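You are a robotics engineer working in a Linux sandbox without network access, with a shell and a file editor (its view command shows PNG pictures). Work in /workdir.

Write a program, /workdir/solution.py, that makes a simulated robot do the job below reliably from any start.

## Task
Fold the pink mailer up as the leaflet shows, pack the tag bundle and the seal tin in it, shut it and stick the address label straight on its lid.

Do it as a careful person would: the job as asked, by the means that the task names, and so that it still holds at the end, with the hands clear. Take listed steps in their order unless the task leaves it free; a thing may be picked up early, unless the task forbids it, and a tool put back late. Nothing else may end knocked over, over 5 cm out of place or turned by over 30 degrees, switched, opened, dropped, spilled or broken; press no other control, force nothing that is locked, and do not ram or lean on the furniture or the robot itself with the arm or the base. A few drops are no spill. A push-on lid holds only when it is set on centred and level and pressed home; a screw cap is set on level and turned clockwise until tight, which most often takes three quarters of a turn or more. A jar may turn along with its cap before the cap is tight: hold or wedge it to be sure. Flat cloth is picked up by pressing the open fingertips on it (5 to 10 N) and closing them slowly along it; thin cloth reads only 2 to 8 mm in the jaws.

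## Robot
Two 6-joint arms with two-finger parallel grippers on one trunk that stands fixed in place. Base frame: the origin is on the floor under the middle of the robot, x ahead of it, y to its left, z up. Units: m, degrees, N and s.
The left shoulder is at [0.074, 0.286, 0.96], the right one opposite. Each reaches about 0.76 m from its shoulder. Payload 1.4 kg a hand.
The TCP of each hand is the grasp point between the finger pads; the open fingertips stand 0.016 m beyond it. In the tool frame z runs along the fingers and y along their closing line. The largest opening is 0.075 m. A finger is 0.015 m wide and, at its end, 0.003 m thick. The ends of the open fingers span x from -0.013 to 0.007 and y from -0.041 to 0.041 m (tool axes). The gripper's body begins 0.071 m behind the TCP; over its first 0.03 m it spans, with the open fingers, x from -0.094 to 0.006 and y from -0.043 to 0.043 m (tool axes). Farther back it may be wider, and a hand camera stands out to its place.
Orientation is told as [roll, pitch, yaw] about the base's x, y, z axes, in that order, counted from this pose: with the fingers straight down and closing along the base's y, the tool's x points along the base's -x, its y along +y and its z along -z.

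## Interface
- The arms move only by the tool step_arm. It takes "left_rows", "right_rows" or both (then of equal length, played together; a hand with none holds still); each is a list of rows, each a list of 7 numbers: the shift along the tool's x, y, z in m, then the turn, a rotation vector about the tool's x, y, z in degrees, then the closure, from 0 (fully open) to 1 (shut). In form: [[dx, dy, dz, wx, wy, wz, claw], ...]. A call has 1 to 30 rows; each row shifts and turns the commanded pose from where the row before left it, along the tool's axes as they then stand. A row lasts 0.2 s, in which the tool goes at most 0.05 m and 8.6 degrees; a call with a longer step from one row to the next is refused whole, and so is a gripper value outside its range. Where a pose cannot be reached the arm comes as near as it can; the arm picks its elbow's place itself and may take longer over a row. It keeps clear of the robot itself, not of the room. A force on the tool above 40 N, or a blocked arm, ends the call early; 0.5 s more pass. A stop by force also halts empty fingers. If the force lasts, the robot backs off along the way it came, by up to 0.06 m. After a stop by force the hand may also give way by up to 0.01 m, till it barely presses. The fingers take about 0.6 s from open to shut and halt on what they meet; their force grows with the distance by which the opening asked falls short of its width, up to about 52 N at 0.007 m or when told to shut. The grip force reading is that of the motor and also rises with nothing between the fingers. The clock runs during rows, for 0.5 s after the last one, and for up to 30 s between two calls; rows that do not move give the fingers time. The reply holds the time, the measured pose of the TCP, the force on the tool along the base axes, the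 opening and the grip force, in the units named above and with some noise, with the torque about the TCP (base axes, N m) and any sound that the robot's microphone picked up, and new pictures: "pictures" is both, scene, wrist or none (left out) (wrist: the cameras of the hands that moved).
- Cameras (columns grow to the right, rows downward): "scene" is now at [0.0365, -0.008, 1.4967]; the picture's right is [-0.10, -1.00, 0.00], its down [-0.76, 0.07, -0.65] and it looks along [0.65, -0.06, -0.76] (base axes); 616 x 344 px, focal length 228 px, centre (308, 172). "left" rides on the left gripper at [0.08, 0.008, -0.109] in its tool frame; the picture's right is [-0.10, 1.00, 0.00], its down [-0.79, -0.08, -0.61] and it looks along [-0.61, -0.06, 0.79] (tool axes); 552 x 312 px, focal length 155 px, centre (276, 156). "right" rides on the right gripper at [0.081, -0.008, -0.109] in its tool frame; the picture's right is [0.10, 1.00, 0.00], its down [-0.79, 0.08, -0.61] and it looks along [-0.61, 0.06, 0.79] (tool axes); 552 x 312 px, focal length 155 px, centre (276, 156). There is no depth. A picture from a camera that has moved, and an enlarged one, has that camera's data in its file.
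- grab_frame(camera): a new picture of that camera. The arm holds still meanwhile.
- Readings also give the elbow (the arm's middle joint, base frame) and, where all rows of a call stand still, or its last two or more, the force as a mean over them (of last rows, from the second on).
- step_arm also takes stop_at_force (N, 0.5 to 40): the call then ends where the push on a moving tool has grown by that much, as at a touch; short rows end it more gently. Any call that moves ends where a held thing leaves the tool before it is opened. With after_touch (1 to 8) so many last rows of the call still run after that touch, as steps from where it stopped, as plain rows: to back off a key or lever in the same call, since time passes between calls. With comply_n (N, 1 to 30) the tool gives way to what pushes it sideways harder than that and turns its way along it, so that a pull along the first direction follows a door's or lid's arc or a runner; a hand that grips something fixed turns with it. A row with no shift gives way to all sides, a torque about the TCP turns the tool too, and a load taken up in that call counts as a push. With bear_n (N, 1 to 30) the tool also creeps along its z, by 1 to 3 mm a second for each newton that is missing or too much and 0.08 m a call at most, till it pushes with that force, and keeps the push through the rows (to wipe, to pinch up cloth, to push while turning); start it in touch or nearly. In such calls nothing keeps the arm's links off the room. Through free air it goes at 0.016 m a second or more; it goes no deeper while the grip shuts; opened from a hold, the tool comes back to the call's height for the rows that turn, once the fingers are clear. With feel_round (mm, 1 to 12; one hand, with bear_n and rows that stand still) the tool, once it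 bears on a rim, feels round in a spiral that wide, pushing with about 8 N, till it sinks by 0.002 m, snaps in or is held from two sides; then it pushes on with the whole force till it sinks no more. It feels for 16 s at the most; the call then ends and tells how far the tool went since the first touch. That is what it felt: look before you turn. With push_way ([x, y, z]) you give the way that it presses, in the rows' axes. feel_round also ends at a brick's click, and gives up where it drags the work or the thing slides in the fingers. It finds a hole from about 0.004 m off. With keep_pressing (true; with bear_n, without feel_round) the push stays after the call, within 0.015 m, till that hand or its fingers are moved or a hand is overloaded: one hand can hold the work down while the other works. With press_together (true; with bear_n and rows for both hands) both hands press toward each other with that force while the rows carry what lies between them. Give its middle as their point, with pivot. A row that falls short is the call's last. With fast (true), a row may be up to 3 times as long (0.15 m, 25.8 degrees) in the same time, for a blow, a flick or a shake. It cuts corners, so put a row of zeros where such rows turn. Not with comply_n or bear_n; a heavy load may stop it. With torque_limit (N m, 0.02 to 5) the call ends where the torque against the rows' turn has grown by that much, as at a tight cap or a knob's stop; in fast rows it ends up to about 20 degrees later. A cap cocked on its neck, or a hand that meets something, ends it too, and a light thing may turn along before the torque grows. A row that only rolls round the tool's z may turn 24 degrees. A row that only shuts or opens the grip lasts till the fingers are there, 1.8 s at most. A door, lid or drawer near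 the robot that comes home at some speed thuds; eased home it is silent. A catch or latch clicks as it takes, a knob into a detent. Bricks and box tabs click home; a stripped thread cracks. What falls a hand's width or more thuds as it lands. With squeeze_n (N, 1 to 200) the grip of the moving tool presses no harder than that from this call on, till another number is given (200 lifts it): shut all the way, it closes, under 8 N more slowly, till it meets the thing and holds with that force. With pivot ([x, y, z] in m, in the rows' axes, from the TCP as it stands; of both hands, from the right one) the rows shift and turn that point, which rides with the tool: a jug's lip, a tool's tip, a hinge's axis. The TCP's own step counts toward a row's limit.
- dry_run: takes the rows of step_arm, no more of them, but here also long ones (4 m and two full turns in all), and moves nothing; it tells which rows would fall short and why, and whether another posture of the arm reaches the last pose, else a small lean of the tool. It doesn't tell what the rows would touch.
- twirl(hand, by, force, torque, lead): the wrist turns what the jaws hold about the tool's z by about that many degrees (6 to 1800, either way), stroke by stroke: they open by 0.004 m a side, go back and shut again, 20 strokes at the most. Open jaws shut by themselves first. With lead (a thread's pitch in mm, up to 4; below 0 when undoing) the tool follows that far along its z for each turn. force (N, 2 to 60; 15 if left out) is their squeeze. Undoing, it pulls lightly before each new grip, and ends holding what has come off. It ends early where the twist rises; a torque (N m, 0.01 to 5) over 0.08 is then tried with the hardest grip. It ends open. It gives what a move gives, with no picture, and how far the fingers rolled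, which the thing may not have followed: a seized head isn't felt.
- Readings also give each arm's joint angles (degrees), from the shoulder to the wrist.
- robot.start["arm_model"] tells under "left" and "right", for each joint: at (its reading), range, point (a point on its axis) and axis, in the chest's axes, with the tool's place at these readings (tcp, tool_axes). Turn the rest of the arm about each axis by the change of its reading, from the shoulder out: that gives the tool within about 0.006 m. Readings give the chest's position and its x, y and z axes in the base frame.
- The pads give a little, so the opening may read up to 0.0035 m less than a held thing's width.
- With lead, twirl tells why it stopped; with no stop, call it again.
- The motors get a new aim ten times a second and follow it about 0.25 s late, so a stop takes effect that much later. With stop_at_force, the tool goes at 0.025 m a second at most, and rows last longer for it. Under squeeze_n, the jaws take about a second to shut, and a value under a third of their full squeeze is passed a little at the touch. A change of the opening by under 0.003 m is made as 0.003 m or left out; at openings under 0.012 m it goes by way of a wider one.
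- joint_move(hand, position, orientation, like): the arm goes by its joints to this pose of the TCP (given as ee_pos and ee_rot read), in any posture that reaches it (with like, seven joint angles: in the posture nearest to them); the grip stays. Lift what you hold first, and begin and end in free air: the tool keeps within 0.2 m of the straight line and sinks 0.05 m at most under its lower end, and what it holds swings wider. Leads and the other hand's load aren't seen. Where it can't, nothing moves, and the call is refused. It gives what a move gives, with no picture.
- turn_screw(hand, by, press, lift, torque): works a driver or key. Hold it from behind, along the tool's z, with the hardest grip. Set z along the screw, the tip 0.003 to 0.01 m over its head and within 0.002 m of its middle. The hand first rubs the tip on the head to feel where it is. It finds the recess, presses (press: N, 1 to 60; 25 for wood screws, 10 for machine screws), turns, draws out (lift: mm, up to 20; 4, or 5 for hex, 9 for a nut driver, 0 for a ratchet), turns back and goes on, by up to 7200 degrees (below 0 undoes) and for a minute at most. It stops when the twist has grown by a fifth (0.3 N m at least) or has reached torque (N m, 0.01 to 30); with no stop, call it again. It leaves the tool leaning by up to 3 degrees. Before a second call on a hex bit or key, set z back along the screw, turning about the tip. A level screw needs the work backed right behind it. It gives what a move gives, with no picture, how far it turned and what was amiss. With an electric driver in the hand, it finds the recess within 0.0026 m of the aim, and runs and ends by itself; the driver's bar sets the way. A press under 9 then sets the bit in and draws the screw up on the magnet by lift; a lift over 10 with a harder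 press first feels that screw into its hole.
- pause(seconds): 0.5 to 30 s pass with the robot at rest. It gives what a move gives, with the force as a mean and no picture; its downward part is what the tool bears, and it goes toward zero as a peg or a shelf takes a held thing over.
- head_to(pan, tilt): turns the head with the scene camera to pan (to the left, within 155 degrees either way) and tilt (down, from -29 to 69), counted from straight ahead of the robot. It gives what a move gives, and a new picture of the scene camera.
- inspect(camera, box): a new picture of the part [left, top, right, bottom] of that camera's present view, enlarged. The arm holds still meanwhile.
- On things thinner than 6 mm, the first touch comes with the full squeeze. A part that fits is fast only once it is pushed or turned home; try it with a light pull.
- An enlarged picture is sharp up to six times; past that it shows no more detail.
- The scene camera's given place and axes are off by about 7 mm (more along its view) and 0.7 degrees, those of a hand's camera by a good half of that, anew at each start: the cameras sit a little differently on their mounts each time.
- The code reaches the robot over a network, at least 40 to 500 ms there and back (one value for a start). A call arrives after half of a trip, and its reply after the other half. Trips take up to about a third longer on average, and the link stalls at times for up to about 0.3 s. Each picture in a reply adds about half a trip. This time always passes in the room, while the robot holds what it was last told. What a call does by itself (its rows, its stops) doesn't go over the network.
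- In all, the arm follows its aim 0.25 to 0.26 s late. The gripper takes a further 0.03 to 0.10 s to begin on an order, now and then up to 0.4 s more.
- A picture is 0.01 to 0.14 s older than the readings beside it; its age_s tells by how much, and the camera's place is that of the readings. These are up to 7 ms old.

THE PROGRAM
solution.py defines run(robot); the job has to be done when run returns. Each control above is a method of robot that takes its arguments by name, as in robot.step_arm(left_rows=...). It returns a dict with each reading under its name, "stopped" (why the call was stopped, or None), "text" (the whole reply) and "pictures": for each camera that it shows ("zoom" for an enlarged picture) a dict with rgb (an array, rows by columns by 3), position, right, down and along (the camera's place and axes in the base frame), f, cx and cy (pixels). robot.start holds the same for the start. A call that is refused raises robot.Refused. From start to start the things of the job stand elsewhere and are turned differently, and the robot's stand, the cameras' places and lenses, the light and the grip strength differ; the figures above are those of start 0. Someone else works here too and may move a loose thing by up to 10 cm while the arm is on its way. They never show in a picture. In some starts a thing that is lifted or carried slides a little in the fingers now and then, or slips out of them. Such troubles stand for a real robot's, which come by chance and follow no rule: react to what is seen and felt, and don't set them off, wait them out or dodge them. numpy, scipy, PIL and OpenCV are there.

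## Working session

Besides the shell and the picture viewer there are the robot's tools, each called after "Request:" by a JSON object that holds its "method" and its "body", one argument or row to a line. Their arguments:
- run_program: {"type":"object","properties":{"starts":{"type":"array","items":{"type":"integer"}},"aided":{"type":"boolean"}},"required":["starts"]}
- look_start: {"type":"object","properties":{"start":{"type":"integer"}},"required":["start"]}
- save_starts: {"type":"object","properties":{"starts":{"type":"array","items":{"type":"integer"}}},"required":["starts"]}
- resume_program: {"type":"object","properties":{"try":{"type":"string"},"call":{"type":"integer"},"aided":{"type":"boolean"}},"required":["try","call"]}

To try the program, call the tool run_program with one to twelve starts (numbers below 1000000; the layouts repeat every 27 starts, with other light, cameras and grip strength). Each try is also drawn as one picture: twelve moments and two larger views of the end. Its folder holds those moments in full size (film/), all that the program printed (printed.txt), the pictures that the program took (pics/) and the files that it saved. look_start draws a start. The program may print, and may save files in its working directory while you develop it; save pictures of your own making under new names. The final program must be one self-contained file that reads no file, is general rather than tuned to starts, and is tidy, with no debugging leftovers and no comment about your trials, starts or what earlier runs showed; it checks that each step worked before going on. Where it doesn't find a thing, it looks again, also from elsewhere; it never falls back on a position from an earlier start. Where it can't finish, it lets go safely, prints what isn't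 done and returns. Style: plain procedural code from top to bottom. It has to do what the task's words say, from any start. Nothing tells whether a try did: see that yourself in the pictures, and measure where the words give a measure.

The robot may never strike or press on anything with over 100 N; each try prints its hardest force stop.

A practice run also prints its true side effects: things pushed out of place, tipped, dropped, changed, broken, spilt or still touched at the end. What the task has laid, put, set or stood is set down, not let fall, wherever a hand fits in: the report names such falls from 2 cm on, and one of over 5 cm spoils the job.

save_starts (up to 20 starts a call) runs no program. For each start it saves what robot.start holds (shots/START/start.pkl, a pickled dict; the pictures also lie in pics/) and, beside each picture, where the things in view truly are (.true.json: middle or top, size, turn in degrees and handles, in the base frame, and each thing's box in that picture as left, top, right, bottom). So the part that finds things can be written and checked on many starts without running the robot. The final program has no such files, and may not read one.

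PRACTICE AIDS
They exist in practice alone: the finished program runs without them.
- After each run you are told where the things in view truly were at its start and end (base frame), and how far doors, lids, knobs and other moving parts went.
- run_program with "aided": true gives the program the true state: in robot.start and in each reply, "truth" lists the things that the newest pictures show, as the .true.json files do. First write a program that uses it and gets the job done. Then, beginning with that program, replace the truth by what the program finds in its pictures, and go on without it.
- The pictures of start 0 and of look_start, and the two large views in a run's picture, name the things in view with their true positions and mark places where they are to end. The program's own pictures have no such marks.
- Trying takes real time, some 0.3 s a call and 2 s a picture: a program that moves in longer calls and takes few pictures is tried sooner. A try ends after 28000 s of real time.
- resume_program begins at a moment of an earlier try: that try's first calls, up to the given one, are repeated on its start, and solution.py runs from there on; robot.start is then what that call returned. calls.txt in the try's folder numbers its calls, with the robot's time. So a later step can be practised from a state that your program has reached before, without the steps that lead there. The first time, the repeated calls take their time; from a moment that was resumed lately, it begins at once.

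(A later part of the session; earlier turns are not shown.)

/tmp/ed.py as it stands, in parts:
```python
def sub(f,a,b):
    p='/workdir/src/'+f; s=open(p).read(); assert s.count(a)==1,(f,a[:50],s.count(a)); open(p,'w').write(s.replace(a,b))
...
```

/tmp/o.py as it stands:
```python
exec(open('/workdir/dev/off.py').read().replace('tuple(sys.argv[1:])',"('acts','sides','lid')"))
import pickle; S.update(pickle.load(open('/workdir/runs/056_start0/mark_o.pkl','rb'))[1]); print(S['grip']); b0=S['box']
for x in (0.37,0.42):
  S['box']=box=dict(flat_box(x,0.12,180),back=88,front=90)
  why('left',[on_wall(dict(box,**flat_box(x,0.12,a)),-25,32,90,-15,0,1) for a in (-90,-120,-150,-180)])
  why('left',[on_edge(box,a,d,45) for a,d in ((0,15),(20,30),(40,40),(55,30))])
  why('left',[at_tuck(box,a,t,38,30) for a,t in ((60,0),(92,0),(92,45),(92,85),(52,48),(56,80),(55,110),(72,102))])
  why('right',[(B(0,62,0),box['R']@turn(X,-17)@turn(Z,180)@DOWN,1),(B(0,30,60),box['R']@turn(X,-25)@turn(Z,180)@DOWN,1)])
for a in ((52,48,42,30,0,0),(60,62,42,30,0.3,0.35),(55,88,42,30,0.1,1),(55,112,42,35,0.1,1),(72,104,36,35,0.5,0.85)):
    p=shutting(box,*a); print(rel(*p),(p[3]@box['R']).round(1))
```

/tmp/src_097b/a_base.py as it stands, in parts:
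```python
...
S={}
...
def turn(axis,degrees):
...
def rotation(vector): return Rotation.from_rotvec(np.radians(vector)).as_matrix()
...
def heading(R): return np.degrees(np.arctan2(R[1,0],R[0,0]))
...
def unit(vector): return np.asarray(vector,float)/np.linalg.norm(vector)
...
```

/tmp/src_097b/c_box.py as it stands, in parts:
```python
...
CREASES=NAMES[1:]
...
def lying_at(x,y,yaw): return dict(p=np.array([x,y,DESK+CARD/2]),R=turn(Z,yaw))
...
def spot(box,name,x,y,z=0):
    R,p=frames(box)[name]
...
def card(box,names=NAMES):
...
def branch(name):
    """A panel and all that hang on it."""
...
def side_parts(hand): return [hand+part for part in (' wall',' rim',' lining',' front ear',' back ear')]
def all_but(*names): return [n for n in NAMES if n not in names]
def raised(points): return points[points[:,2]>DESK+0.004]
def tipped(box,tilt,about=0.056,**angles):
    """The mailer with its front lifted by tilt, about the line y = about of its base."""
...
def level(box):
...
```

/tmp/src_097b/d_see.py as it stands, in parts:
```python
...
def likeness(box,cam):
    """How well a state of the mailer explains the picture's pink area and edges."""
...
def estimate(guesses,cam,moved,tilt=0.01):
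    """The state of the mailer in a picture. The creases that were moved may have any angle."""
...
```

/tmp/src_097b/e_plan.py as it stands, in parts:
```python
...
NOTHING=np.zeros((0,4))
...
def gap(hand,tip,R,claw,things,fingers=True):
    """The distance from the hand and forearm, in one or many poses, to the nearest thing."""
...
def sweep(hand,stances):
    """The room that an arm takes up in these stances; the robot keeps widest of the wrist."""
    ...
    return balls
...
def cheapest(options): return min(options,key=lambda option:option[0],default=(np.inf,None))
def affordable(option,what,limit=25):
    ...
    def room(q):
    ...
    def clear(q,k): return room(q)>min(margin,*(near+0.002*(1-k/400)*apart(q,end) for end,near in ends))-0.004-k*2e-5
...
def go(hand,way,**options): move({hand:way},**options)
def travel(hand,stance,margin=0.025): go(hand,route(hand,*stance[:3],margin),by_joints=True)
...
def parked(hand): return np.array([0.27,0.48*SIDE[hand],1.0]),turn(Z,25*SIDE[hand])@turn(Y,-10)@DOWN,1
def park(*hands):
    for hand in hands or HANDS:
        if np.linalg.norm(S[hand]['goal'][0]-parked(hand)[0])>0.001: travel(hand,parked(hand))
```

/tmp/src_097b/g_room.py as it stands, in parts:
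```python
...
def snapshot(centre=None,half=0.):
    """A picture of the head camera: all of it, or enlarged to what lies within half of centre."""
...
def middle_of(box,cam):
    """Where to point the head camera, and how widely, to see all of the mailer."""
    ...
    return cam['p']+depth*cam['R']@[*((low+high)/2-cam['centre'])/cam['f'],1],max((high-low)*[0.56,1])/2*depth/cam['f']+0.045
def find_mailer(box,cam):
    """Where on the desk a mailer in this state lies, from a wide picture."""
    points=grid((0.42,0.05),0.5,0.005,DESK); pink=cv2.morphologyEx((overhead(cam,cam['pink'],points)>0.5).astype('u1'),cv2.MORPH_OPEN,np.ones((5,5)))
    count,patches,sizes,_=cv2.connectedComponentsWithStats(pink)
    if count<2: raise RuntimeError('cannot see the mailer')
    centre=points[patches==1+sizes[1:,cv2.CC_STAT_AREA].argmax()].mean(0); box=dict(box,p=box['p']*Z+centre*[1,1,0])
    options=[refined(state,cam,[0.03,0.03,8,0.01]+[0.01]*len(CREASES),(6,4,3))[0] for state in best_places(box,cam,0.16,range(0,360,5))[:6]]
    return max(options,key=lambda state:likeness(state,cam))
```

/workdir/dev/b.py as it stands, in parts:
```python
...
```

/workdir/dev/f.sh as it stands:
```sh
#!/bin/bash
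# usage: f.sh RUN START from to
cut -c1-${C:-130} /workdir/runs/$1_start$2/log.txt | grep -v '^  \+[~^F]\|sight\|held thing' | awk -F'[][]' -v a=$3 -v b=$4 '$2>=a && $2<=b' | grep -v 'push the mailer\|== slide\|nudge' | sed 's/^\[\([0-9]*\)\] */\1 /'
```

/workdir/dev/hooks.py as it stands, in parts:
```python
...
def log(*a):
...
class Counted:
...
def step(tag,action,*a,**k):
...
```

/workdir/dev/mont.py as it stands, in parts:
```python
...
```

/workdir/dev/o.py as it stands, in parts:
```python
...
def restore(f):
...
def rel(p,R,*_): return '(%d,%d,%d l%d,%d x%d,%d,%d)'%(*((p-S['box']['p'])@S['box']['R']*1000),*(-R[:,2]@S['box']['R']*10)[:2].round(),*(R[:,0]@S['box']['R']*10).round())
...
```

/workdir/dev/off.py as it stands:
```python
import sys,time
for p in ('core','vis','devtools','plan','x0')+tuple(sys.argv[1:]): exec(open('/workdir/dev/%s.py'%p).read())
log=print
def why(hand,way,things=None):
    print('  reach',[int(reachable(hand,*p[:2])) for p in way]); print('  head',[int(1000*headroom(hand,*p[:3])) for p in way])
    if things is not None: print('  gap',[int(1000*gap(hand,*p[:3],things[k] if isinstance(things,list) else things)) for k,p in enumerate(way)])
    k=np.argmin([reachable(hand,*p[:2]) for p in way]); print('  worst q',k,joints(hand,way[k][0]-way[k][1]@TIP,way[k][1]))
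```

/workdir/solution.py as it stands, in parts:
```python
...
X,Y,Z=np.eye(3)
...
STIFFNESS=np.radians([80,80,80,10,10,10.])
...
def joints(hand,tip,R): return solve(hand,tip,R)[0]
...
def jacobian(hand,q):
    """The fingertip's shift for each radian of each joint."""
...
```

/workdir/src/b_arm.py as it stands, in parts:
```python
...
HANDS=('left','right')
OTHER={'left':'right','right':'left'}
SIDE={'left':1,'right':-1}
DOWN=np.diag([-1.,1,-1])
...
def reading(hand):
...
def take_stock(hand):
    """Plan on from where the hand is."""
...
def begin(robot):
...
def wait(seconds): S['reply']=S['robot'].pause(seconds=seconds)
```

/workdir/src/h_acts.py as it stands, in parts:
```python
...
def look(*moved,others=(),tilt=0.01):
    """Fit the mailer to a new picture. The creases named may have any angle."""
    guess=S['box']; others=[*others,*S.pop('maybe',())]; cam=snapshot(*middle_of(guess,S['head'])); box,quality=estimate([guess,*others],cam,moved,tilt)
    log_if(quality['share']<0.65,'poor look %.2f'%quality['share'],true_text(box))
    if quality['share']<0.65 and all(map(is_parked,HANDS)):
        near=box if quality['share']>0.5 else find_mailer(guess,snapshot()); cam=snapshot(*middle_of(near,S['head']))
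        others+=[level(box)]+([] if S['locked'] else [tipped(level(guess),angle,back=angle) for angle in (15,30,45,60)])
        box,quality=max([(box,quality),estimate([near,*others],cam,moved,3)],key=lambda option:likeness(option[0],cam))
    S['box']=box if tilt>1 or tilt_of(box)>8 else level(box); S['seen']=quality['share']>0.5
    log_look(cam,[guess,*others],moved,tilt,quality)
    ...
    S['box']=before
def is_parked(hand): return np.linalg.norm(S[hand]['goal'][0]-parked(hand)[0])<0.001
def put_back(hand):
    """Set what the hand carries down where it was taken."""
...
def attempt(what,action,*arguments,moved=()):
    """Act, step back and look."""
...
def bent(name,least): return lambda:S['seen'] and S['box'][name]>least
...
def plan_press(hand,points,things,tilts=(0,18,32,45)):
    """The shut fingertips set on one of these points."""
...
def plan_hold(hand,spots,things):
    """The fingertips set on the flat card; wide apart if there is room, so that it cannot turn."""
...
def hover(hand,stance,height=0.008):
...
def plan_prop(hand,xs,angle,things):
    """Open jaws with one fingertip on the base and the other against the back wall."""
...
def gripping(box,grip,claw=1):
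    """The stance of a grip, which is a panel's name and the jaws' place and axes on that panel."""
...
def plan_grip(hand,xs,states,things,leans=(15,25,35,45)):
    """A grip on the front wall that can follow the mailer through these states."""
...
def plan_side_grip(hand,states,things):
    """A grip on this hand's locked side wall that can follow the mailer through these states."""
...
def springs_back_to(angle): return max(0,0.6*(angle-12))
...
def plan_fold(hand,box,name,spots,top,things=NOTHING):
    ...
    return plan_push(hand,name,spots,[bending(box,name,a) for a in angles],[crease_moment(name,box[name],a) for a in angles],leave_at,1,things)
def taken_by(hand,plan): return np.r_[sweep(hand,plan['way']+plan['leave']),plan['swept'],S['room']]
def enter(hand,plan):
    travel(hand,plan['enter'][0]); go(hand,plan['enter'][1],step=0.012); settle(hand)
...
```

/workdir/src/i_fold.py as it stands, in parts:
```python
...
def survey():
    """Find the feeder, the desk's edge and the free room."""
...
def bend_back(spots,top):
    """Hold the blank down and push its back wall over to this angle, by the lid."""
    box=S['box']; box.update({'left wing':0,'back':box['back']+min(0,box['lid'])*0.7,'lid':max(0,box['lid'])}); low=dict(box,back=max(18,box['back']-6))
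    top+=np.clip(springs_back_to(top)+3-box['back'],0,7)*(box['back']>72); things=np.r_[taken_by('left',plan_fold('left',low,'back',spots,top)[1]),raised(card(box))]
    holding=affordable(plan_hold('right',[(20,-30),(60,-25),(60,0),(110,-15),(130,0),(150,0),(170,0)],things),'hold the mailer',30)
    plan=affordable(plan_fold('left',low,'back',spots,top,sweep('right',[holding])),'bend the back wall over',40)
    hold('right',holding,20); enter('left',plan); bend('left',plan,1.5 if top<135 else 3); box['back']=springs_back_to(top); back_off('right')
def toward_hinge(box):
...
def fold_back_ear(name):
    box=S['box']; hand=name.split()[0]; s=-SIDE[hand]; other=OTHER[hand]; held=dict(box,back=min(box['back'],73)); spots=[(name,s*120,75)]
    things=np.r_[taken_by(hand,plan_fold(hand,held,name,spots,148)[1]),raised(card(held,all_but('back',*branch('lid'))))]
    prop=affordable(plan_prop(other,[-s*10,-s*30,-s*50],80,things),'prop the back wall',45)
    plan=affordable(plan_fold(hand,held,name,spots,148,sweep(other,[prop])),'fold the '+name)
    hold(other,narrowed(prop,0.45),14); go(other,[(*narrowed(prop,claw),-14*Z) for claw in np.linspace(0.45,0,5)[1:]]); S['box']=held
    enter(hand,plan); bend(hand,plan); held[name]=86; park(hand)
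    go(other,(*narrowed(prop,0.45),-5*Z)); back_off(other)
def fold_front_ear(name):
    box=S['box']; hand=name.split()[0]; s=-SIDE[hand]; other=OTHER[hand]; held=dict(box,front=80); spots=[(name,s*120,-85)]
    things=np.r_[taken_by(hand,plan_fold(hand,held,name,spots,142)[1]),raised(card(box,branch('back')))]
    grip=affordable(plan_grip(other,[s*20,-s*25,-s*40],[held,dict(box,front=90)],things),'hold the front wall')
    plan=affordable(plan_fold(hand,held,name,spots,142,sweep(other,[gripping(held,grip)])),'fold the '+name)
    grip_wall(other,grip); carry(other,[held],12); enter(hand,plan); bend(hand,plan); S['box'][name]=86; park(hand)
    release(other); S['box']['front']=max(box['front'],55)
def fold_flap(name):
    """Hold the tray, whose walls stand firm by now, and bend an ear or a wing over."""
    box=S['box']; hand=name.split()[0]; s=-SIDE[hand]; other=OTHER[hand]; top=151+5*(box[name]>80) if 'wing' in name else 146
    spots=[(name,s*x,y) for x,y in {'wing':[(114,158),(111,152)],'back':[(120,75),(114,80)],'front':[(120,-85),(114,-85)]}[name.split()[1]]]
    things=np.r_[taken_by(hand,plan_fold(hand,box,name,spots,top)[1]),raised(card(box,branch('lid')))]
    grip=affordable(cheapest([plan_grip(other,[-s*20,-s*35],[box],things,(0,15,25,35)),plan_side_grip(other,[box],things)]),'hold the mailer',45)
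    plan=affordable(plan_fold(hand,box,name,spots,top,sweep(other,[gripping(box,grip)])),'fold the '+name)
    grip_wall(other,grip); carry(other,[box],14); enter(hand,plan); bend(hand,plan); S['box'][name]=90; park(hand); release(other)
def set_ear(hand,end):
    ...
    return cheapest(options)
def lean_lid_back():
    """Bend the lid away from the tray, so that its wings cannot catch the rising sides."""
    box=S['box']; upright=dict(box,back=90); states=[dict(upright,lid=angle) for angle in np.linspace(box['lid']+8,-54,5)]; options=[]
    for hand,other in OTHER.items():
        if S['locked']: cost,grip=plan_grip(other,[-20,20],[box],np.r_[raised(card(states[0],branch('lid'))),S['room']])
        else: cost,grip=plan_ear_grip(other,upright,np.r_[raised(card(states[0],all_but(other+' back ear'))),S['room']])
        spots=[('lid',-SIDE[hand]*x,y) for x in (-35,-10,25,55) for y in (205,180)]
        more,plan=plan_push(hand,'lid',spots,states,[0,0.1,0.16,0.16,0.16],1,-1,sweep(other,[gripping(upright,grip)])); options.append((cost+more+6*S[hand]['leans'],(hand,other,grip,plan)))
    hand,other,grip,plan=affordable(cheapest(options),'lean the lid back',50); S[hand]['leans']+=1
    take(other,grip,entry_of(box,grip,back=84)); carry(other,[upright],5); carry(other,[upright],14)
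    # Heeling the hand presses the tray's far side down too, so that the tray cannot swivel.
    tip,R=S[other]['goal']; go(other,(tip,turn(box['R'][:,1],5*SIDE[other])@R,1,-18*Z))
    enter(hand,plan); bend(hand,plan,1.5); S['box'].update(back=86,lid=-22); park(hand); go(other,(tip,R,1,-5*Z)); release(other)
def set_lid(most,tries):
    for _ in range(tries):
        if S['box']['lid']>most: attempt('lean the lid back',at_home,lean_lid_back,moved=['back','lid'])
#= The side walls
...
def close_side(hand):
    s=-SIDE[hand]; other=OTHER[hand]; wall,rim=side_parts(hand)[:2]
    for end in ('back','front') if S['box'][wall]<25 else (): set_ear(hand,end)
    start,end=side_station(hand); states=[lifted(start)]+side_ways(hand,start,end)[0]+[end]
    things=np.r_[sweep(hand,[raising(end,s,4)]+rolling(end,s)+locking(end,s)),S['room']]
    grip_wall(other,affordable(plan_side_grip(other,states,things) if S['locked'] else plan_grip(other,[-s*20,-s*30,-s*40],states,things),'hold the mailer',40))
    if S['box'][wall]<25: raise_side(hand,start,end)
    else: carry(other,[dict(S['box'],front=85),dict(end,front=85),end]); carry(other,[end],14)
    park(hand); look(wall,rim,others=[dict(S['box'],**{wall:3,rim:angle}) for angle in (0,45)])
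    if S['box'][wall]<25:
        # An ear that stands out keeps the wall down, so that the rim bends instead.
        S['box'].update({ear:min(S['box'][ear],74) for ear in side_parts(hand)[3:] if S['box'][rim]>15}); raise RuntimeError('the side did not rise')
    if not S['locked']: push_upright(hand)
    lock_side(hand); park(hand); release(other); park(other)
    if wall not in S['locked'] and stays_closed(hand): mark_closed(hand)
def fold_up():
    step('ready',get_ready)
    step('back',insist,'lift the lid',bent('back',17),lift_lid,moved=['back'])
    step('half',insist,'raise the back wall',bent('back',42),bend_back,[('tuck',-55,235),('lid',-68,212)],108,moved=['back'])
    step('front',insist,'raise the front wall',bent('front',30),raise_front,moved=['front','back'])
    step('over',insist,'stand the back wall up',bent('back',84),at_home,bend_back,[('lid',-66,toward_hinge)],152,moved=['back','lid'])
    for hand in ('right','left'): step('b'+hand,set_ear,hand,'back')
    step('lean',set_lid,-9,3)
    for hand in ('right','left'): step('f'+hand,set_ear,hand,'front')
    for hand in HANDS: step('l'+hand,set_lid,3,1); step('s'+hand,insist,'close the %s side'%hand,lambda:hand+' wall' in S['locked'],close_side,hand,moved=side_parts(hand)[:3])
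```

```bash
cd /workdir; cp -r src /tmp/src_098; cat dev/ed.py; cat > /tmp/e.py <<'EOF'
exec(open('/workdir/dev/ed.py').read())
# 1
sub('i_fold.py',"step('half',insist,'raise the back wall',bent('back',42),","step('half',insist,'raise the back wall',lambda:bent('back',42-0.7*min(0,S['box']['lid']))(),")
sub('e_plan.py',"""    for hand in hands or HANDS:
        if np.linalg.norm(S[hand]['goal'][0]-parked(hand)[0])>0.001: travel(hand,parked(hand))""",
"""    \"\"\"Take the hands out of the way; open jaws stay open, so that they catch nothing.\"\"\"
    for hand in hands or HANDS:
        if not is_parked(hand): travel(hand,(*parked(hand)[:2],S[hand]['claw']))""")
sub('h_acts.py',"def is_parked(hand): return np.linalg.norm(S[hand]['goal'][0]-parked(hand)[0])<0.001\n","")
sub('e_plan.py',"def park(*hands):","def is_parked(hand): return np.linalg.norm(S[hand]['goal'][0]-parked(hand)[0])<0.001\ndef park(*hands):")
# 2
sub('h_acts.py',"def taken_by(hand,plan): return np.r_[sweep(hand,plan['way']+plan['leave']),plan['swept'],S['room']]\n",
'''def plan_pair(hand,box,name,spots,top,holder):
    """Plan a fold together with the other hand's hold or grip; either may have first choice of the room."""
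    def folding(held): return plan_fold(hand,box,name,spots,top,sweep(OTHER[hand],[gripping(box,held) if isinstance(held[0],str) else held]))
    def holding(plan,arm): return holder(np.r_[sweep(hand,plan['way']+plan['leave']) if arm else NOTHING,plan['swept'],S['room']])
    alone=plan_fold(hand,box,name,spots,top)[1]; cost,held=holding(alone,True); more,plan=folding(held); options=[(cost+more,(held,plan))]; log('pair %.1f+%.1f'%(cost,more))
    if cost+more>6: more,plan=folding(holding(alone,False)[1]); cost,held=holding(plan,True); options.append((cost+more,(held,plan))); log('or %.1f+%.1f'%(cost,more))
    return affordable(cheapest(options),'fold the '+name,65)
''')
sub('i_fold.py',"""    top+=np.clip(springs_back_to(top)+3-box['back'],0,7)*(box['back']>72); things=np.r_[taken_by('left',plan_fold('left',low,'back',spots,top)[1]),raised(card(box))]
    holding=affordable(plan_hold('right',[(20,-30),(60,-25),(60,0),(110,-15),(130,0),(150,0),(170,0)],things),'hold the mailer',30)
    plan=affordable(plan_fold('left',low,'back',spots,top,sweep('right',[holding])),'bend the back wall over',40)
""","""    top+=np.clip(springs_back_to(top)+3-box['back'],0,7)*(box['back']>72); places=[(20,-30),(60,-25),(60,0),(110,-15),(130,0),(150,0),(170,0)]
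    holding,plan=plan_pair('left',low,'back',spots,top,lambda things:plan_hold('right',places,np.r_[things,raised(card(box))]))
""")
sub('i_fold.py',"""; held=dict(box,back=min(box['back'],73)); spots=[(name,s*120,75)]
    things=np.r_[taken_by(hand,plan_fold(hand,held,name,spots,148)[1]),raised(card(held,all_but('back',*branch('lid'))))]
    prop=affordable(plan_prop(other,[-s*10,-s*30,-s*50],80,things),'prop the back wall',45)
    plan=affordable(plan_fold(hand,held,name,spots,148,sweep(other,[prop])),'fold the '+name)
""","""; held=dict(box,back=min(box['back'],73)); near=raised(card(held,all_but('back',*branch('lid'))))
    prop,plan=plan_pair(hand,held,name,[(name,s*120,75)],148,lambda things:plan_prop(other,[-s*10,-s*30,-s*50],80,np.r_[things,near]))
""")
sub('i_fold.py',"""; held=dict(box,front=80); spots=[(name,s*120,-85)]
    things=np.r_[taken_by(hand,plan_fold(hand,held,name,spots,142)[1]),raised(card(box,branch('back')))]
    grip=affordable(plan_grip(other,[s*20,-s*25,-s*40],[held,dict(box,front=90)],things),'hold the front wall')
    plan=affordable(plan_fold(hand,held,name,spots,142,sweep(other,[gripping(held,grip)])),'fold the '+name)
""","""; held=dict(box,front=80); near=raised(card(box,branch('back')))
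    grip,plan=plan_pair(hand,held,name,[(name,s*120,-85)],142,lambda things:plan_grip(other,[s*20,-s*25,-s*40],[held,dict(box,front=90)],np.r_[things,near]))
""")
sub('i_fold.py',"""    things=np.r_[taken_by(hand,plan_fold(hand,box,name,spots,top)[1]),raised(card(box,branch('lid')))]
    grip=affordable(cheapest([plan_grip(other,[-s*20,-s*35],[box],things,(0,15,25,35)),plan_side_grip(other,[box],things)]),'hold the mailer',45)
    plan=affordable(plan_fold(hand,box,name,spots,top,sweep(other,[gripping(box,grip)])),'fold the '+name)
""","""    def holder(things):
        things=np.r_[things,raised(card(box,branch('lid')))]
        return cheapest([plan_grip(other,[-s*20,-s*35],[box],things,(0,15,25,35)),plan_side_grip(other,[box],things)])
    grip,plan=plan_pair(hand,box,name,spots,top,holder)
""")
# 3
sub('i_fold.py',"def lean_lid_back():","""def extra_lean():
    \"\"\"How much farther the lid has to lean back because a wing beside an open side is bent inward.\"\"\"
    return np.clip(1.5*max(S['box'][hand+' wing']*(hand+' wall' not in S['locked']) for hand in HANDS)-39,0,18)
def lean_lid_back():""")
sub('i_fold.py',"np.linspace(box['lid']+8,-54,5)","np.linspace(box['lid']+8,-54-extra_lean(),5)")
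sub('i_fold.py',"if S['box']['lid']>most: attempt(","if S['box']['lid']+extra_lean()>most: attempt(")
sub('i_fold.py',"step('l'+hand,set_lid,3,1); ","")
sub('i_fold.py',"""; wall,rim=side_parts(hand)[:2]
""","""; wall,rim=side_parts(hand)[:2]; set_lid(3,1)
""")
# 4
sub('g_room.py',"""def find_mailer(box,cam):
    \"\"\"Where on the desk a mailer in this state lies, from a wide picture.\"\"\"""","""def find_mailer(box,cam,swing=180):
    \"\"\"Where on the desk a mailer in this state lies, turned by swing at most, from a wide picture.\"\"\"""")
sub('g_room.py',"range(0,360,5))[:6]","range(-swing,swing,5))[:6]")
sub('h_acts.py',"""        near=box if quality['share']>0.5 else find_mailer(guess,snapshot()); cam=snapshot(*middle_of(near,S['head']))
        others+=[level(box)]+([] if S['locked'] else [tipped(level(guess),angle,back=angle) for angle in (15,30,45,60)])
        box,quality=max([(box,quality),estimate([near,*others],cam,moved,3)],key=lambda option:likeness(option[0],cam))
""","""        lost=quality['share']<(0.5 if S['locked'] else 0.62); near=find_mailer(guess,snapshot(),90 if S['seen'] else 180) if lost else box
        others+=[level(box)]+([] if S['locked'] else [tipped(level(guess),angle,back=angle) for angle in (15,30,45,60)]); cam=snapshot(*middle_of(near,S['head']))
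        box,quality=max([(box,quality),estimate([near,*others],cam,[*moved,*('back','lid','front')*lost],3)],key=lambda option:likeness(option[0],cam))
""")
EOF
python3 /tmp/e.py; grep -n "taken_by" src/*; cat dev/hooks.py | head -80; ls runs/098_start78 | head -80
```

```text
def sub(f,a,b):
    p='/workdir/src/'+f; s=open(p).read(); assert s.count(a)==1,(f,a[:50],s.count(a)); open(p,'w').write(s.replace(a,b))
def redef(f,name,text):
    import re
    p='/workdir/src/'+f; s=open(p).read(); m=re.search(r'^def %s\(.*?(?=^\S|\Z)'%name,s,re.S|re.M); assert m,name
    open(p,'w').write(s[:m.start()]+text.lstrip('\n')+s[m.end():])
import pickle,base64,time,os,traceback,sys
from PIL import Image
np.set_printoptions(precision=3,suppress=True,linewidth=190)
BLOBS=[]
DEV=dict(n=0,pic=0,skip=None,stop=None,truth=[],t=time.time())
def log(*a):
    with open('log.txt','a') as f: print('[%d]'%DEV['n'],*a,file=f)
def log_if(c,*a):
    if c: log(*a)
def log_trace(e):
    if not isinstance(e,RuntimeError): log('TRACE',traceback.format_exc()[-900:])
class Counted:
    def __init__(s,robot): s._r=robot; s.start=robot.start; s.Refused=robot.Refused
    def __getattr__(s,name):
        def call(**kw):
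            r=getattr(s._r,name)(**kw); DEV['n']+=1
            if isinstance(r,dict):
                if 'truth' in r and r.get('pictures'): DEV['truth']=r['truth']
                for l in r['text'].split('\n'):
                    if 'heard' in l: log('  SOUND',l)
                open('raw.txt','a').write('[%d] F %s %s %s\n'%(DEV['n'],[int(np.linalg.norm(r[h+'_ft_force'])) for h in HANDS if h+'_ft_force' in r],name,[l[:150] for l in r['text'].split('\n') if not re.match('(left|right|chest|head|t:)',l)]))
                if r.get('stopped'): log('  stopped:',r['stopped'][:90])
            return r
        return call
SHORT={n:''.join(w[0] for w in n.split()).upper() if ' ' in n else n for n in CREASES}; SHORT.update({'left wing':'LG','right wing':'RG'})
TN={'front':'front wall','back':'back wall','lid':'lid','tuck':'tuck flap'}
for w in HANDS: TN.update({w+' front ear':w+' front ear',w+' back ear':w+' back ear',w+' wall':w+' outer wall',w+' rim':w+' wall top',w+' lining':w+' inner wall',w+' wing':w+' lid wing'})
def true_parts():
    T={t['name'].replace('pink mailer ',''):t for t in DEV['truth']}; m=T.get('pink mailer')
    if m and 'back wall' not in T and m['tilt']<3:
        kids=[n for n in ('left back ear','right back ear') if n in T]
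        if kids:
            b=dict(lying_at(*m['centre'][:2],m['yaw']),**dict.fromkeys(CREASES,0)); b.update({n:T[n]['now'] for n in kids})
            def off(a): return sum((spot(dict(b,back=a),n,(109.4 if 'right' in n else -109.4),85.3)[2]-T[n]['centre'][2])**2+((spot(dict(b,back=a),n,(109.4 if 'right' in n else -109.4),85.3)-T[n]['centre'])@b['R'][:,1])**2 for n in kids)
            T['back wall']=dict(now=min(range(0,180),key=off)+0.01)
    return T
def true_text(box=None):
    T=true_parts(); s=''
    if 'pink mailer' in T: m=T['pink mailer']; s+='T(%d %d %d %d t%d) '%(*[round(1000*v) for v in m['centre']],m['yaw'],m['tilt'])
    for n in CREASES:
        t=T[TN[n]]['now'] if TN[n] in T else None; e=box[n] if box else None
        if (n in S['locked'] and box) or max(abs(t or 0),abs(e or 0))<3: continue
        s+=' %s %s'%(SHORT[n],'?' if t is None else '%.0f'%t)+('' if e is None or (t is not None and abs(e-t)<3.5) else '/%.0f'%e)
    return s
def save(im,tag):
    DEV['pic']+=1; Image.fromarray(np.ascontiguousarray(im)).save('v%03d_%03d_%s.jpg'%(DEV['n'],DEV['pic'],tag),quality=88)
def light(cam): return {k:cam[k] for k in ('p','R','f','centre','rgb','robot') if k in cam}
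def log_picture(cam,tag,box=None):
    im=np.array(cam['rgb'])
    if box:
        for u in visible_borders(box,cam)[1][::2]: cv2.circle(im,tuple(np.round(u).astype(int)),1,(0,255,0),-1)
    save(im,tag)
    if tag!='look': log('   ',tag,true_text())
def log_look(cam,guesses,ranges,tilt,quality):
    b=S['box']; log('  look (%d %d %d t%d) %.2f'%(*(b['p'][:2]*1000).round(),round(heading(b['R'])),round(tilt_of(b)),quality['share']),true_text(b)); log_picture(cam,'look',b)
    pickle.dump(dict(cam=light(cam),guesses=guesses,ranges=ranges,tilt=tilt,locked=set(S['locked']),truth=DEV['truth'],box=b),open('look%03d.pkl'%DEV['n'],'wb'))
def log_peek(tag='peek'):
    if DEV.get('peek',1): log_picture(snapshot(S['box']['p']+0.05*Z,0.15),tag)
def log_lag(hand,tag): log('    %s %s lag'%(tag,hand),(lag(hand)@S['box']['R']*1000).round().astype(int),'push %.1f'%np.linalg.norm(S[hand]['push']))
def log_survey(cam):
    T=true_parts(); L=S['label']; t=T.get('address label'); log('survey label',L['p'][:2],round(heading(L['R'])),'%.2f'%L['score'],t and (t['centre'][:2],t['yaw']),'edge',S['edge'][0][1].round(3),S['edge'][1].round(3))
    if S['left']['flaws'] is not USUAL_FLAWS:
        im=np.array(cam['rgb']); z=snapshot(placed(L,np.array([0,-0.08,-0.04])),0.16); pickle.dump(dict(cam=light(cam),zoom=light(z),truth=DEV['truth'],box=S['box'],label=L),open('survey.pkl','wb'))
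        for u in project(cam,S['room'][:,:3]): cv2.circle(im,tuple(np.round(u).astype(int)),1,(255,0,0),-1)
        cv2.line(im,*[tuple(project(cam,S['edge'][0]*S['edge'][1]+np.cross(Z,S['edge'][0])*y+Z*DESK).astype(int)) for y in (-0.3,0.4)],(0,255,255)); save(im,'room')
def log_sight(name,cam,thing):
    t=true_parts().get(name); log('  sight',name,(thing['p']*1000).round(),round(heading(thing['R'])),'%.2f'%thing['score'],t and ((np.array(t['centre'])*1000).round(),t['yaw'],t['tilt']))
    im=np.array(cam['rgb'])
    for u in project(cam,goods_balls(name,thing)[:,:3]-0.012*Z) if name in GOODS else project(cam,placed(thing,block((-30,0,30),(-42.5,0,42.5),[0]))): cv2.circle(im,tuple(np.round(np.clip(u,-999,9999)).astype(int)),1,(255,0,0),-1)
    save(im,'sight'); pickle.dump(dict(cam=light(cam),name=name,thing=thing,truth=DEV['truth'],label=S['label'],box=S['box']),open('sight%03d.pkl'%DEV['n'],'wb'))
def log_label(tag):
    cam=snapshot(S['box']['p']+0.06*Z,0.11); save(cam['rgb'],tag); T=true_parts(); t,m=T.get('address label'),T.get('pink mailer')
    if t and m: log('  LABEL',tag,((np.array(t['centre'])-m['centre'])@turn(Z,m['yaw'])*1000).round(),'yaw',wrapped(t['yaw']-m['yaw'],180),'tilt',t['tilt'],t.get('foot_top_z'))
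def log_flaws(views,before,flaws,count):
    log('flaws',count,flaws['left'][10:13]*1000,flaws['right'][10:13]*1000); pickle.dump(dict(views=[dict(v,cam=light(v['cam'])) for v in views],box=before),open('views.pkl','wb'))
def step(tag,action,*a,**k):
    if DEV['skip']:
        if DEV['skip']!=tag: return
        DEV['skip']=None
    st={k:v for k,v in S.items() if k not in('robot','reply')}; st['reply']={k:v for k,v in S['reply'].items() if k not in ('pictures','truth')}
calls.txt
film
film.png
log.txt
look070.pkl
look075.pkl
look087.pkl
look098.pkl
look110.pkl
look126.pkl
look143.pkl
look160.pkl
look168.pkl
look179.pkl
look198.pkl
look218.pkl
look240.pkl
look242.pkl
look252.pkl
look262.pkl
look272.pkl
look282.pkl
look284.pkl
look286.pkl
mark_back.pkl
mark_bleft.pkl
mark_bright.pkl
mark_front.pkl
mark_half.pkl
mark_over.pkl
mark_ready.pkl
pics
printed.txt
raw.txt
solution.py
survey.pkl
v070_001_look.jpg
v074_002_room.jpg
v075_003_look.jpg
v087_004_look.jpg
v098_005_look.jpg
v110_006_look.jpg
v117_007_seesaw.jpg
v121_008_peek.jpg
v126_009_look.jpg
v134_010_peek.jpg
v143_011_look.jpg
v155_012_peek.jpg
v160_013_look.jpg
v168_014_look.jpg
v173_015_peek.jpg
v175_016_peek.jpg
v179_017_look.jpg
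v193_018_peek.jpg
v198_019_look.jpg
v212_020_peek.jpg
v218_021_look.jpg
v232_022_peek.jpg
v240_023_look.jpg
v242_024_look.jpg
v252_025_look.jpg
v262_026_look.jpg
v272_027_look.jpg
v282_028_look.jpg
v284_029_look.jpg
v286_030_look.jpg
views.pkl
```

```bash
cd /workdir; cat > /tmp/p2.py <<'EOF'
exec(open('/workdir/dev/o.py').read())
out=[]
log=lambda *a:out.append(' '.join(map(str,a)))
for d in sys.argv[1:]:
  for tag,name in (('bleft','left back ear'),('bright','right back ear')):
    f='runs/%s_start%s/mark_%s.pkl'%(*d.split('/'),tag)
    if not os.path.exists(f): continue
    restore(f); out.clear(); t=time.time()
    box=S['box']; hand=name.split()[0]; s=-SIDE[hand]; other=OTHER[hand]; held=dict(box,back=min(box['back'],73)); near=raised(card(held,all_but('back',*branch('lid'))))
    prop,plan=plan_pair(hand,held,name,[(name,s*120,75)],148,lambda things:plan_prop(other,[-s*10,-s*30,-s*50],80,np.r_[things,near]))
    print(d,tag,'yaw %d'%heading(box['R']),out[:-1],rel(*prop),'|',rel(*plan['way'][0]),rel(*plan['way'][-1]),'gap %d'%(1000*gap(other,*prop,sweep(hand,plan['way']+plan['leave']))),'%.1fs'%(time.time()-t))
EOF
python3 /tmp/p2.py 098/75 098/81 098/78 097/56 098/65 098/97 098/106; C=170 dev/f.sh 098 78 218 290 | cut -c1-200 | head -30
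```

```text
098/75 bleft yaw -77 ['pair 25.4+0.6', 'or 3.1+0.9'] (10,22,18 l7,-4 x7,1,-7) | (-120,77,12 l-6,-1 x4,-9,2) (-55,40,25 l-6,-3 x8,2,6) gap 39 3.3s
098/75 bright yaw -78 ['pair 5.4+1.7', 'or 2.4+2.5'] (-10,24,18 l-1,-4 x10,0,1) | (120,84,11 l5,-3 x-5,-9,0) (54,40,24 l7,-5 x-6,-8,-1) gap 26 1.8s
098/81 bleft yaw -83 ['pair 31.4+0.5', 'or 2.1+0.9'] (10,25,22 l4,-5 x9,2,-4) | (-120,75,12 l-6,1 x4,-8,4) (-53,43,25 l-7,-5 x6,-8,-1) gap 13 3.6s
098/81 bright yaw -86 ['pair 1.9+0.5'] (-10,24,20 l-6,-5 x-7,1,-7) | (120,74,14 l6,0 x-3,-9,2) (54,39,24 l3,-6 x-1,-8,-5) gap 21 1.7s
098/78 bleft yaw -80 ['pair 8.8+0.5', 'or 2.2+0.9'] (30,26,22 l4,-5 x9,1,-4) | (-120,74,12 l-6,1 x4,-8,4) (-53,43,25 l-8,-5 x5,-8,-1) gap 33 3.0s
098/78 bright yaw -78 ['pair 11.3+0.9', 'or 1.9+1.6'] (-10,24,18 l-3,-3 x-9,4,-1) | (120,82,11 l7,-4 x-5,-9,1) (54,40,24 l7,-5 x-6,-8,-1) gap 25 1.9s
097/56 bleft yaw -79 ['pair 26.4+0.5', 'or 1.8+0.9'] (30,29,18 l3,-3 x8,7,-1) | (-120,74,13 l-6,1 x4,-8,4) (-54,42,25 l-8,-5 x5,-8,-1) gap 21 3.4s
097/56 bright yaw -79 ['pair 13.1+0.5', 'or 1.8+1.3'] (-9,23,18 l-3,-3 x-9,4,-1) | (119,77,13 l8,-1 x-2,-10,0) (54,40,24 l7,-5 x-5,-8,-1) gap 23 2.4s
098/65 bleft yaw -77 ['pair 2.9+0.5'] (9,22,18 l7,-4 x7,1,-7) | (-120,73,13 l-6,1 x3,-9,4) (-54,42,25 l-6,-3 x8,-1,5) gap 33 2.0s
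098/65 bright yaw -79 ['pair 14.7+0.6', 'or 1.9+1.3'] (-9,24,18 l-3,-3 x-9,4,-1) | (119,77,13 l8,-1 x-2,-10,0) (54,40,24 l7,-5 x-6,-8,-1) gap 23 1.8s
098/97 bleft yaw -77 ['pair 11.8+0.4', 'or 2.3+0.8'] (29,26,22 l4,-5 x9,1,-4) | (-119,76,13 l-6,-1 x6,-7,4) (-54,40,24 l-8,-5 x5,-9,-1) gap 30 3.5s
098/97 bright yaw -77 ['pair 16.1+0.6', 'or 2.3+1.4'] (-49,30,18 l-3,-3 x-7,7,0) | (120,78,13 l8,-2 x-2,-10,0) (54,40,24 l7,-6 x-6,-8,-1) gap 44 2.2s
098/106 bleft yaw -79 ['pair 13.5+0.5', 'or 2.1+0.9'] (30,29,18 l3,-3 x8,7,-1) | (-119,76,11 l-6,1 x4,-8,4) (-53,44,26 l-8,-5 x5,-8,-1) gap 20 3.3s
098/106 bright yaw -78 ['pair 14.0+0.6', 'or 1.9+1.3'] (-10,24,18 l-3,-3 x-9,4,-1) | (119,77,13 l8,-2 x-2,-10,0) (54,40,24 l7,-5 x-6,-8,-1) gap 25 2.8s
218 look (436 134 -80 t0) 0.73 T(420 155 751 -78 t0)  front 47 back 67 lid ?/-3 RBE ?/86 RG ?/7 LBE -8/0 LG 17/27
218 #### bleft  t=493 real=760
218 == fold the left back ear
218 prop the back wall cost 8.8
218 fold the left back ear cost 0.5
224 hold right lag [-2  6  5] push 14.0
231 bend left lag [ -6 -10 -11] push 1.5
232 peek T(408 136 751 -33 t0)  front 46 back 92 lid 16 RBE 86 LG 17
238 poor look 0.12 T(408 137 751 -31 t0)  front ?/10 back 90/83 lid 6/-0 RBE ?/123 RW ?/-24 RG ?/10 LBE 1/18 LW -0/-27 LG 17/57
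240 look (423 116 147 t0) 0.54 T(408 137 751 -31 t0)  front ?/27 back 90/45 lid 6/29 RBE ?/72 LG 17/0
240 == fold the left back ear
240 prop the back wall cost 264.5
240 SNAG fold the left back ear : found no room to prop the back wall
241 poor look 0.60 T(408 137 751 -31 t0)  front ?/30 back 90/45 lid 6/28 RBE ?/73 LG 17/0
242 look (422 116 147 t0) 0.58 T(408 137 751 -31 t0)  front ?/30 back 90/46 lid 6/28 RBE ?/73 LG 17/0
242 == fold the left back ear
242 == move the mailer into place
242 move the mailer cost 3.4
246 grip left front [ 0.025 -0.088  0.   ] opening 0.0
246 SNAG move the mailer into place : the left jaws are empty
251 poor look 0.56 T(408 137 751 -31 t0)  front ?/30 back 90/45 lid 6/28 RBE ?/71 RG ?/7 LG 17/0
252 look (422 116 147 t0) 0.61 T(408 137 751 -31 t0)  front ?/30 back 90/46 lid 6/27 RBE ?/73 RG ?/7 LG 17/0
252 == move the mailer into place
252 move the mailer cost 3.4
256 grip left front [ 0.025 -0.088  0.   ] opening 0.0
256 SNAG move the mailer into place : the left jaws are empty
261 poor look 0.58 T(407 136 751 -31 t0)  front ?/33 back 90/45 lid 6/29 RBE ?/73 LG 17/0
262 look (422 115 147 t0) 0.58 T(407 136 751 -31 t0)  front ?/33 back 90/45 lid 6/29 RBE ?/73 LG 17/0
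262 == move the mailer into place
262 move the mailer cost 3.4
```

```bash
cd /workdir; python3 dev/mont.py 2 1 runs/098_start78/v218_021_look.jpg runs/098_start78/v232_022_peek.jpg runs/098_start78/v212_020_peek.jpg runs/098_start78/v240_023_look.jpg; grep -E "flaws|survey" runs/098_start*/log.txt | cut -c1-200 | grep flaws
```

```text
runs/098_start106/log.txt:[71] flaws 10 [-7.49   0.377  5.75 ] [-1.745  0.128 -1.219]
runs/098_start58/log.txt:[71] flaws 10 [-2.742 -0.103  2.581] [ 3.739 -4.242  0.654]
runs/098_start65/log.txt:[70] flaws 10 [-0.564 -4.82   6.773] [-1.604 -3.668  6.335]
runs/098_start67/log.txt:[71] flaws 10 [-4.95   2.127  7.335] [-4.178  2.516 -1.693]
runs/098_start75/log.txt:[71] flaws 10 [-3.885  3.005  9.096] [4.634 1.767 1.385]
runs/098_start78/log.txt:[70] flaws 10 [-9.938 -0.304 13.58 ] [-3.129  3.202  0.228]
runs/098_start80/log.txt:[70] flaws 10 [-0.685  2.313  1.012] [-2.082 -2.088  1.637]
runs/098_start81/log.txt:[70] flaws 10 [1.502 1.061 4.672] [-1.921  4.862 -0.727]
runs/098_start97/log.txt:[70] flaws 10 [-2.943 -4.181  4.142] [4.011 0.796 0.109]
```

View /tmp/m.png

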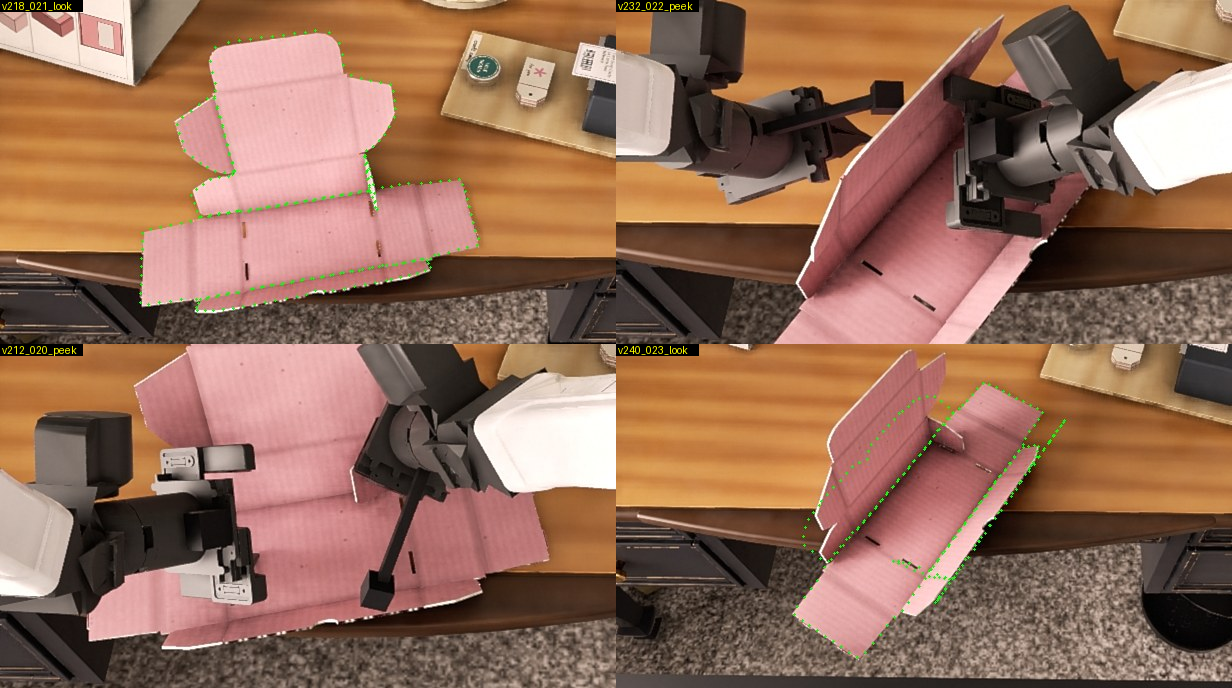

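```bash
cd /workdir; cat > /tmp/p3.py <<'EOF'
exec(open('/workdir/dev/o.py').read())
out=[]
log=lambda *a:out.append(' '.join(map(str,a)))
def real(hand,st):
    J=jacobian(hand,joints(hand,*st[:2])); return 0.045/np.linalg.norm(J@np.radians(-Z@J/STIFFNESS))
for d in sys.argv[1:]:
  for tag,name in (('bleft','left back ear'),('bright','right back ear')):
    f='runs/%s_start%s/mark_%s.pkl'%(*d.split('/'),tag)
    if not os.path.exists(f): continue
    restore(f); out.clear(); t=time.time()
    box=S['box']; hand=name.split()[0]; s=-SIDE[hand]; other=OTHER[hand]; held=dict(box,back=min(box['back'],73)); near=raised(card(held,all_but('back',*branch('lid'))))
    prop,plan=plan_pair(hand,held,name,[(name,s*120,75)],148,lambda things:plan_prop(other,[-s*10,-s*30,-s*50],80,np.r_[things,near]))
    line=prop[1][:,1]@box['R']; line*=np.sign(line[2])
    print(d,tag,out[:-1],rel(*prop),'line',(line*[s,1,1]).round(2),'F %.1f'%real(other,prop),'gap %d'%(1000*gap(other,*prop,sweep(hand,plan['way']+plan['leave']))))
EOF
python3 /tmp/p3.py 098/75 098/81 098/78 097/56 098/65 098/97 098/106; grep -l "keep_pressing" dev/*.py runs/*/solution.py | head; grep -h "hold right\|hold left" runs/098_start{75,81,65,97}/log.txt | head -30 | tr '\n' ';'
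```

```text
098/75 bleft ['pair 25.4+0.6', 'or 3.1+0.9'] (10,22,18 l7,-4 x7,1,-7) line [-0.2   0.92  0.34] F 3.9 gap 39
098/75 bright ['pair 5.4+1.7', 'or 2.4+2.5'] (-10,24,18 l-1,-4 x10,0,1) line [0.   0.9  0.43] F 6.8 gap 26
098/81 bleft ['pair 31.4+0.5', 'or 2.1+0.9'] (10,25,22 l4,-5 x9,2,-4) line [-0.06  0.87  0.48] F 4.9 gap 13
098/81 bright ['pair 1.9+0.5'] (-10,24,20 l-6,-5 x-7,1,-7) line [-0.26  0.89  0.38] F 5.9 gap 21
098/78 bleft ['pair 8.8+0.5', 'or 2.2+0.9'] (30,26,22 l4,-5 x9,1,-4) line [-0.11  0.87  0.48] F 4.7 gap 33
098/78 bright ['pair 11.3+0.9', 'or 1.9+1.6'] (-10,24,18 l-3,-3 x-9,4,-1) line [0.3  0.86 0.41] F 7.0 gap 25
097/56 bleft ['pair 26.4+0.5', 'or 1.8+0.9'] (30,29,18 l3,-3 x8,7,-1) line [0.56 0.7  0.43] F 5.4 gap 21
097/56 bright ['pair 13.1+0.5', 'or 1.8+1.3'] (-9,23,18 l-3,-3 x-9,4,-1) line [0.29 0.86 0.41] F 7.4 gap 23
098/65 bleft ['pair 2.9+0.5'] (9,22,18 l7,-4 x7,1,-7) line [-0.19  0.92  0.34] F 4.3 gap 33
098/65 bright ['pair 14.7+0.6', 'or 1.9+1.3'] (-9,24,18 l-3,-3 x-9,4,-1) line [0.29 0.86 0.41] F 7.3 gap 23
098/97 bleft ['pair 11.8+0.4', 'or 2.3+0.8'] (29,26,22 l4,-5 x9,1,-4) line [-0.15  0.86  0.48] F 4.8 gap 30
098/97 bright ['pair 16.1+0.6', 'or 2.3+1.4'] (-49,30,18 l-3,-3 x-7,7,0) line [0.61 0.66 0.44] F 6.9 gap 44
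098/106 bleft ['pair 13.5+0.5', 'or 2.1+0.9'] (30,29,18 l3,-3 x8,7,-1) line [0.56 0.7  0.43] F 5.4 gap 20
098/106 bright ['pair 14.0+0.6', 'or 1.9+1.3'] (-10,24,18 l-3,-3 x-9,4,-1) line [0.3  0.86 0.41] F 7.4 gap 25
[113]     hold right lag [ 3 -1 -1] push 15.0;[129]     hold right lag [0 1 1] push 20.0;[165]     hold right lag [-2  3  4] push 20.0;[182]     hold left lag [1 1 1] push 14.0;[204]     hold right lag [-2  3  3] push 14.0;[234]     hold right lag [-1  2  2] push 14.0;[134]     hold right lag [ 5  2 -4] push 15.0;[150]     hold right lag [ 0 -2  1] push 20.0;[185]     hold right lag [-3  1  3] push 20.0;[204]     hold left lag [2 4 2] push 14.0;[223]     hold right lag [-4  4  3] push 14.0;[252]     hold right lag [0 4 2] push 14.0;[80]     hold right lag [-1  0  2] push 22.0;[99]     hold right lag [0 1 3] push 22.0;[184]     hold right lag [ 4 -2 -4] push 15.0;[200]     hold right lag [-1  4  2] push 20.0;[236]     hold right lag [-2  3  1] push 20.0;[252]     hold left lag [4 2 3] push 14.0;[271]     hold right lag [-1  0 -1] push 14.0;[736]     hold right lag [0 2 0] push 12.0;[840]     hold left lag [2 5 4] push 10.0;[146]     hold right lag [ 3  1 -2] push 15.0;[161]     hold right lag [2 2 1] push 20.0;[196]     hold right lag [-2  0  4] push 20.0;[213]     hold left lag [2 1 3] push 14.0;[229]     hold right lag [1 1 2] push 14.0;[550]     hold right lag [-2 -1  3] push 12.0;[664]     hold right lag [-2 -2  3] push 10.0;
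```

```bash
cd /workdir; sed -n 80,120p dev/hooks.py; grep -E "^\[(22[0-9]|23[0-2])\]" runs/098_start78/raw.txt | cut -c1-150
cat > /tmp/x1.py <<'EOF'
def run(robot):
    robot=Counted(robot); begin(robot)
    S['box']=dict(lying_at(0.45,0.1,-90),**dict.fromkeys(CREASES,0)); S['head flaw']=(np.zeros(6),Z); park()
    S['reply']=S['robot'].head_to(pan=0,tilt=58); S['head']=snapshot(); S['box']=find_mailer(S['box'],S['head']); survey()
    def show(tag,r=None):
        r=r or S['reply']; log(tag,'t',r['t'],'F',r['right_ft_force'],'tip',(reading('right')[0]*1000).round(1),'told',(S['right']['told'][0]*1000).round(1),'rot',r['right_ee_rot'],'|',[l[:300] for l in r['text'].split('\n') if not re.match('(left|right|chest|head|t:)',l)])
    R=turn(Z,-80)@turn(Y,0)@rotation([-25,20,0])@turn(Z,90)@DOWN
    cost,st=plan_press('right',[spot(S['box'],'base',10,0,0.75)],S['room'],(32,)); log(cost,st)
    hover('right',st); wait(1); show('air')
    for mode in range(2):
        go('right',[(*st,-Z*part) for part in (0,*np.geomspace(1,14 if mode else 3,7))],step=0.004); wait(1); show('mine')
        J=jacobian('right',S['right']['q']); give=J@np.radians(-Z@J/STIFFNESS); log('give per N',give*1000)
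        way=unit(give)@S['right']['told'][1]
        S['reply']=robot.step_arm(right_rows=[[0,0,0,0,0,0,1.]]*15,bear_n=15,keep_pressing=True,push_way=[float(v) for v in way]); show('bear')
        wait(2); show('wait')
        tip,RR=S['left']['goal']
        try: go('left',[(tip+0.05*Z,RR,1),(tip,RR,1)])
        except Exception as e: log(e)
        wait(1); show('left moved')
        S['reply']=robot.step_arm(right_rows=[[0,0,0,0,0,0,1.]]*3); show('zero rows'); wait(1); show('wait')
        up=0.01*Z@S['right']['told'][1]
        for k in range(4):
            S['reply']=robot.step_arm(right_rows=[[*map(float,up),0,0,0,1.]]*3); wait(1); show('up 30')
        take_stock('right'); hover('right',st); wait(1); show('air')
EOF
python3 dev/b.py once=0 /tmp/x1.py
```

```text
    st={k:v for k,v in S.items() if k not in('robot','reply')}; st['reply']={k:v for k,v in S['reply'].items() if k not in ('pictures','truth')}
    pickle.dump((DEV['n'],tag,st),open('mark_%s.pkl'%tag,'wb')); log('#### %s  t=%.0f real=%.0f'%(tag,S['reply'].get('t',0),time.time()-DEV['t']))
    if DEV['stop']==tag: raise KeyboardInterrupt
    action(*a,**k)
def run(robot):
    robot=Counted(robot)
    if BLOBS:
        import zlib
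        DEV['n'],DEV['skip'],st=min((pickle.loads(zlib.decompress(base64.b64decode(b))) for b in BLOBS),key=lambda b:abs(b[2]['reply'].get('t',0)-robot.start.get('t',0))+sum(np.abs(np.subtract(b[2]['reply'][h+'_joint angles'],robot.start.get(h+'_joint angles',0))).sum() for h in HANDS)*('left_joint angles' in robot.start)); log('resumed',st['reply'].get('t'),robot.start.get('t')); S.update(st,robot=robot); S.setdefault('seen',True); S.setdefault('tried',[]); S['head']['rgb']=np.zeros((344,616,3),'u1')
    else: begin(robot)
    try: globals().get('experiment',dev_job)(); log('FINISHED real=%.0f'%(time.time()-DEV['t']))
    except KeyboardInterrupt: log('HALT')
    except Exception: log('FAILED',traceback.format_exc()[-(90 if 'could not' in traceback.format_exc()[-90:] else 700):])
    if DEV.get('away',1): robot.head_to(pan=150,tilt=-25)
def dev_job():
    for f in ('fold_up','pack_up','shut_up','label_up'):
        if f in globals(): globals()[f]()
_insist=insist
def insist(what,done,action,*a,**k):
    if DEV.get('once',1) and 'slide' not in what and 'turn' not in what and 'place' not in what: k['tries']=DEV.get('once',1)
    _insist(what,done,action,*a,**k)
[220] F [2, 2] step_arm []
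[221] F [2, 6] step_arm []
[222] F [2, 5] step_arm []
[223] F [1, 9] step_arm []
[224] F [1, 6] step_arm []
[225] F [1, 10] step_arm []
[226] F [4, 7] step_arm []
[227] F [4, 6] step_arm []
[228] F [4, 6] step_arm []
[229] F [4, 7] step_arm []
[230] F [4, 8] step_arm []
[231] F [4, 7] pause []
[232] F [] inspect ['4.05 times; it has an f, cx and cy of its own']
```

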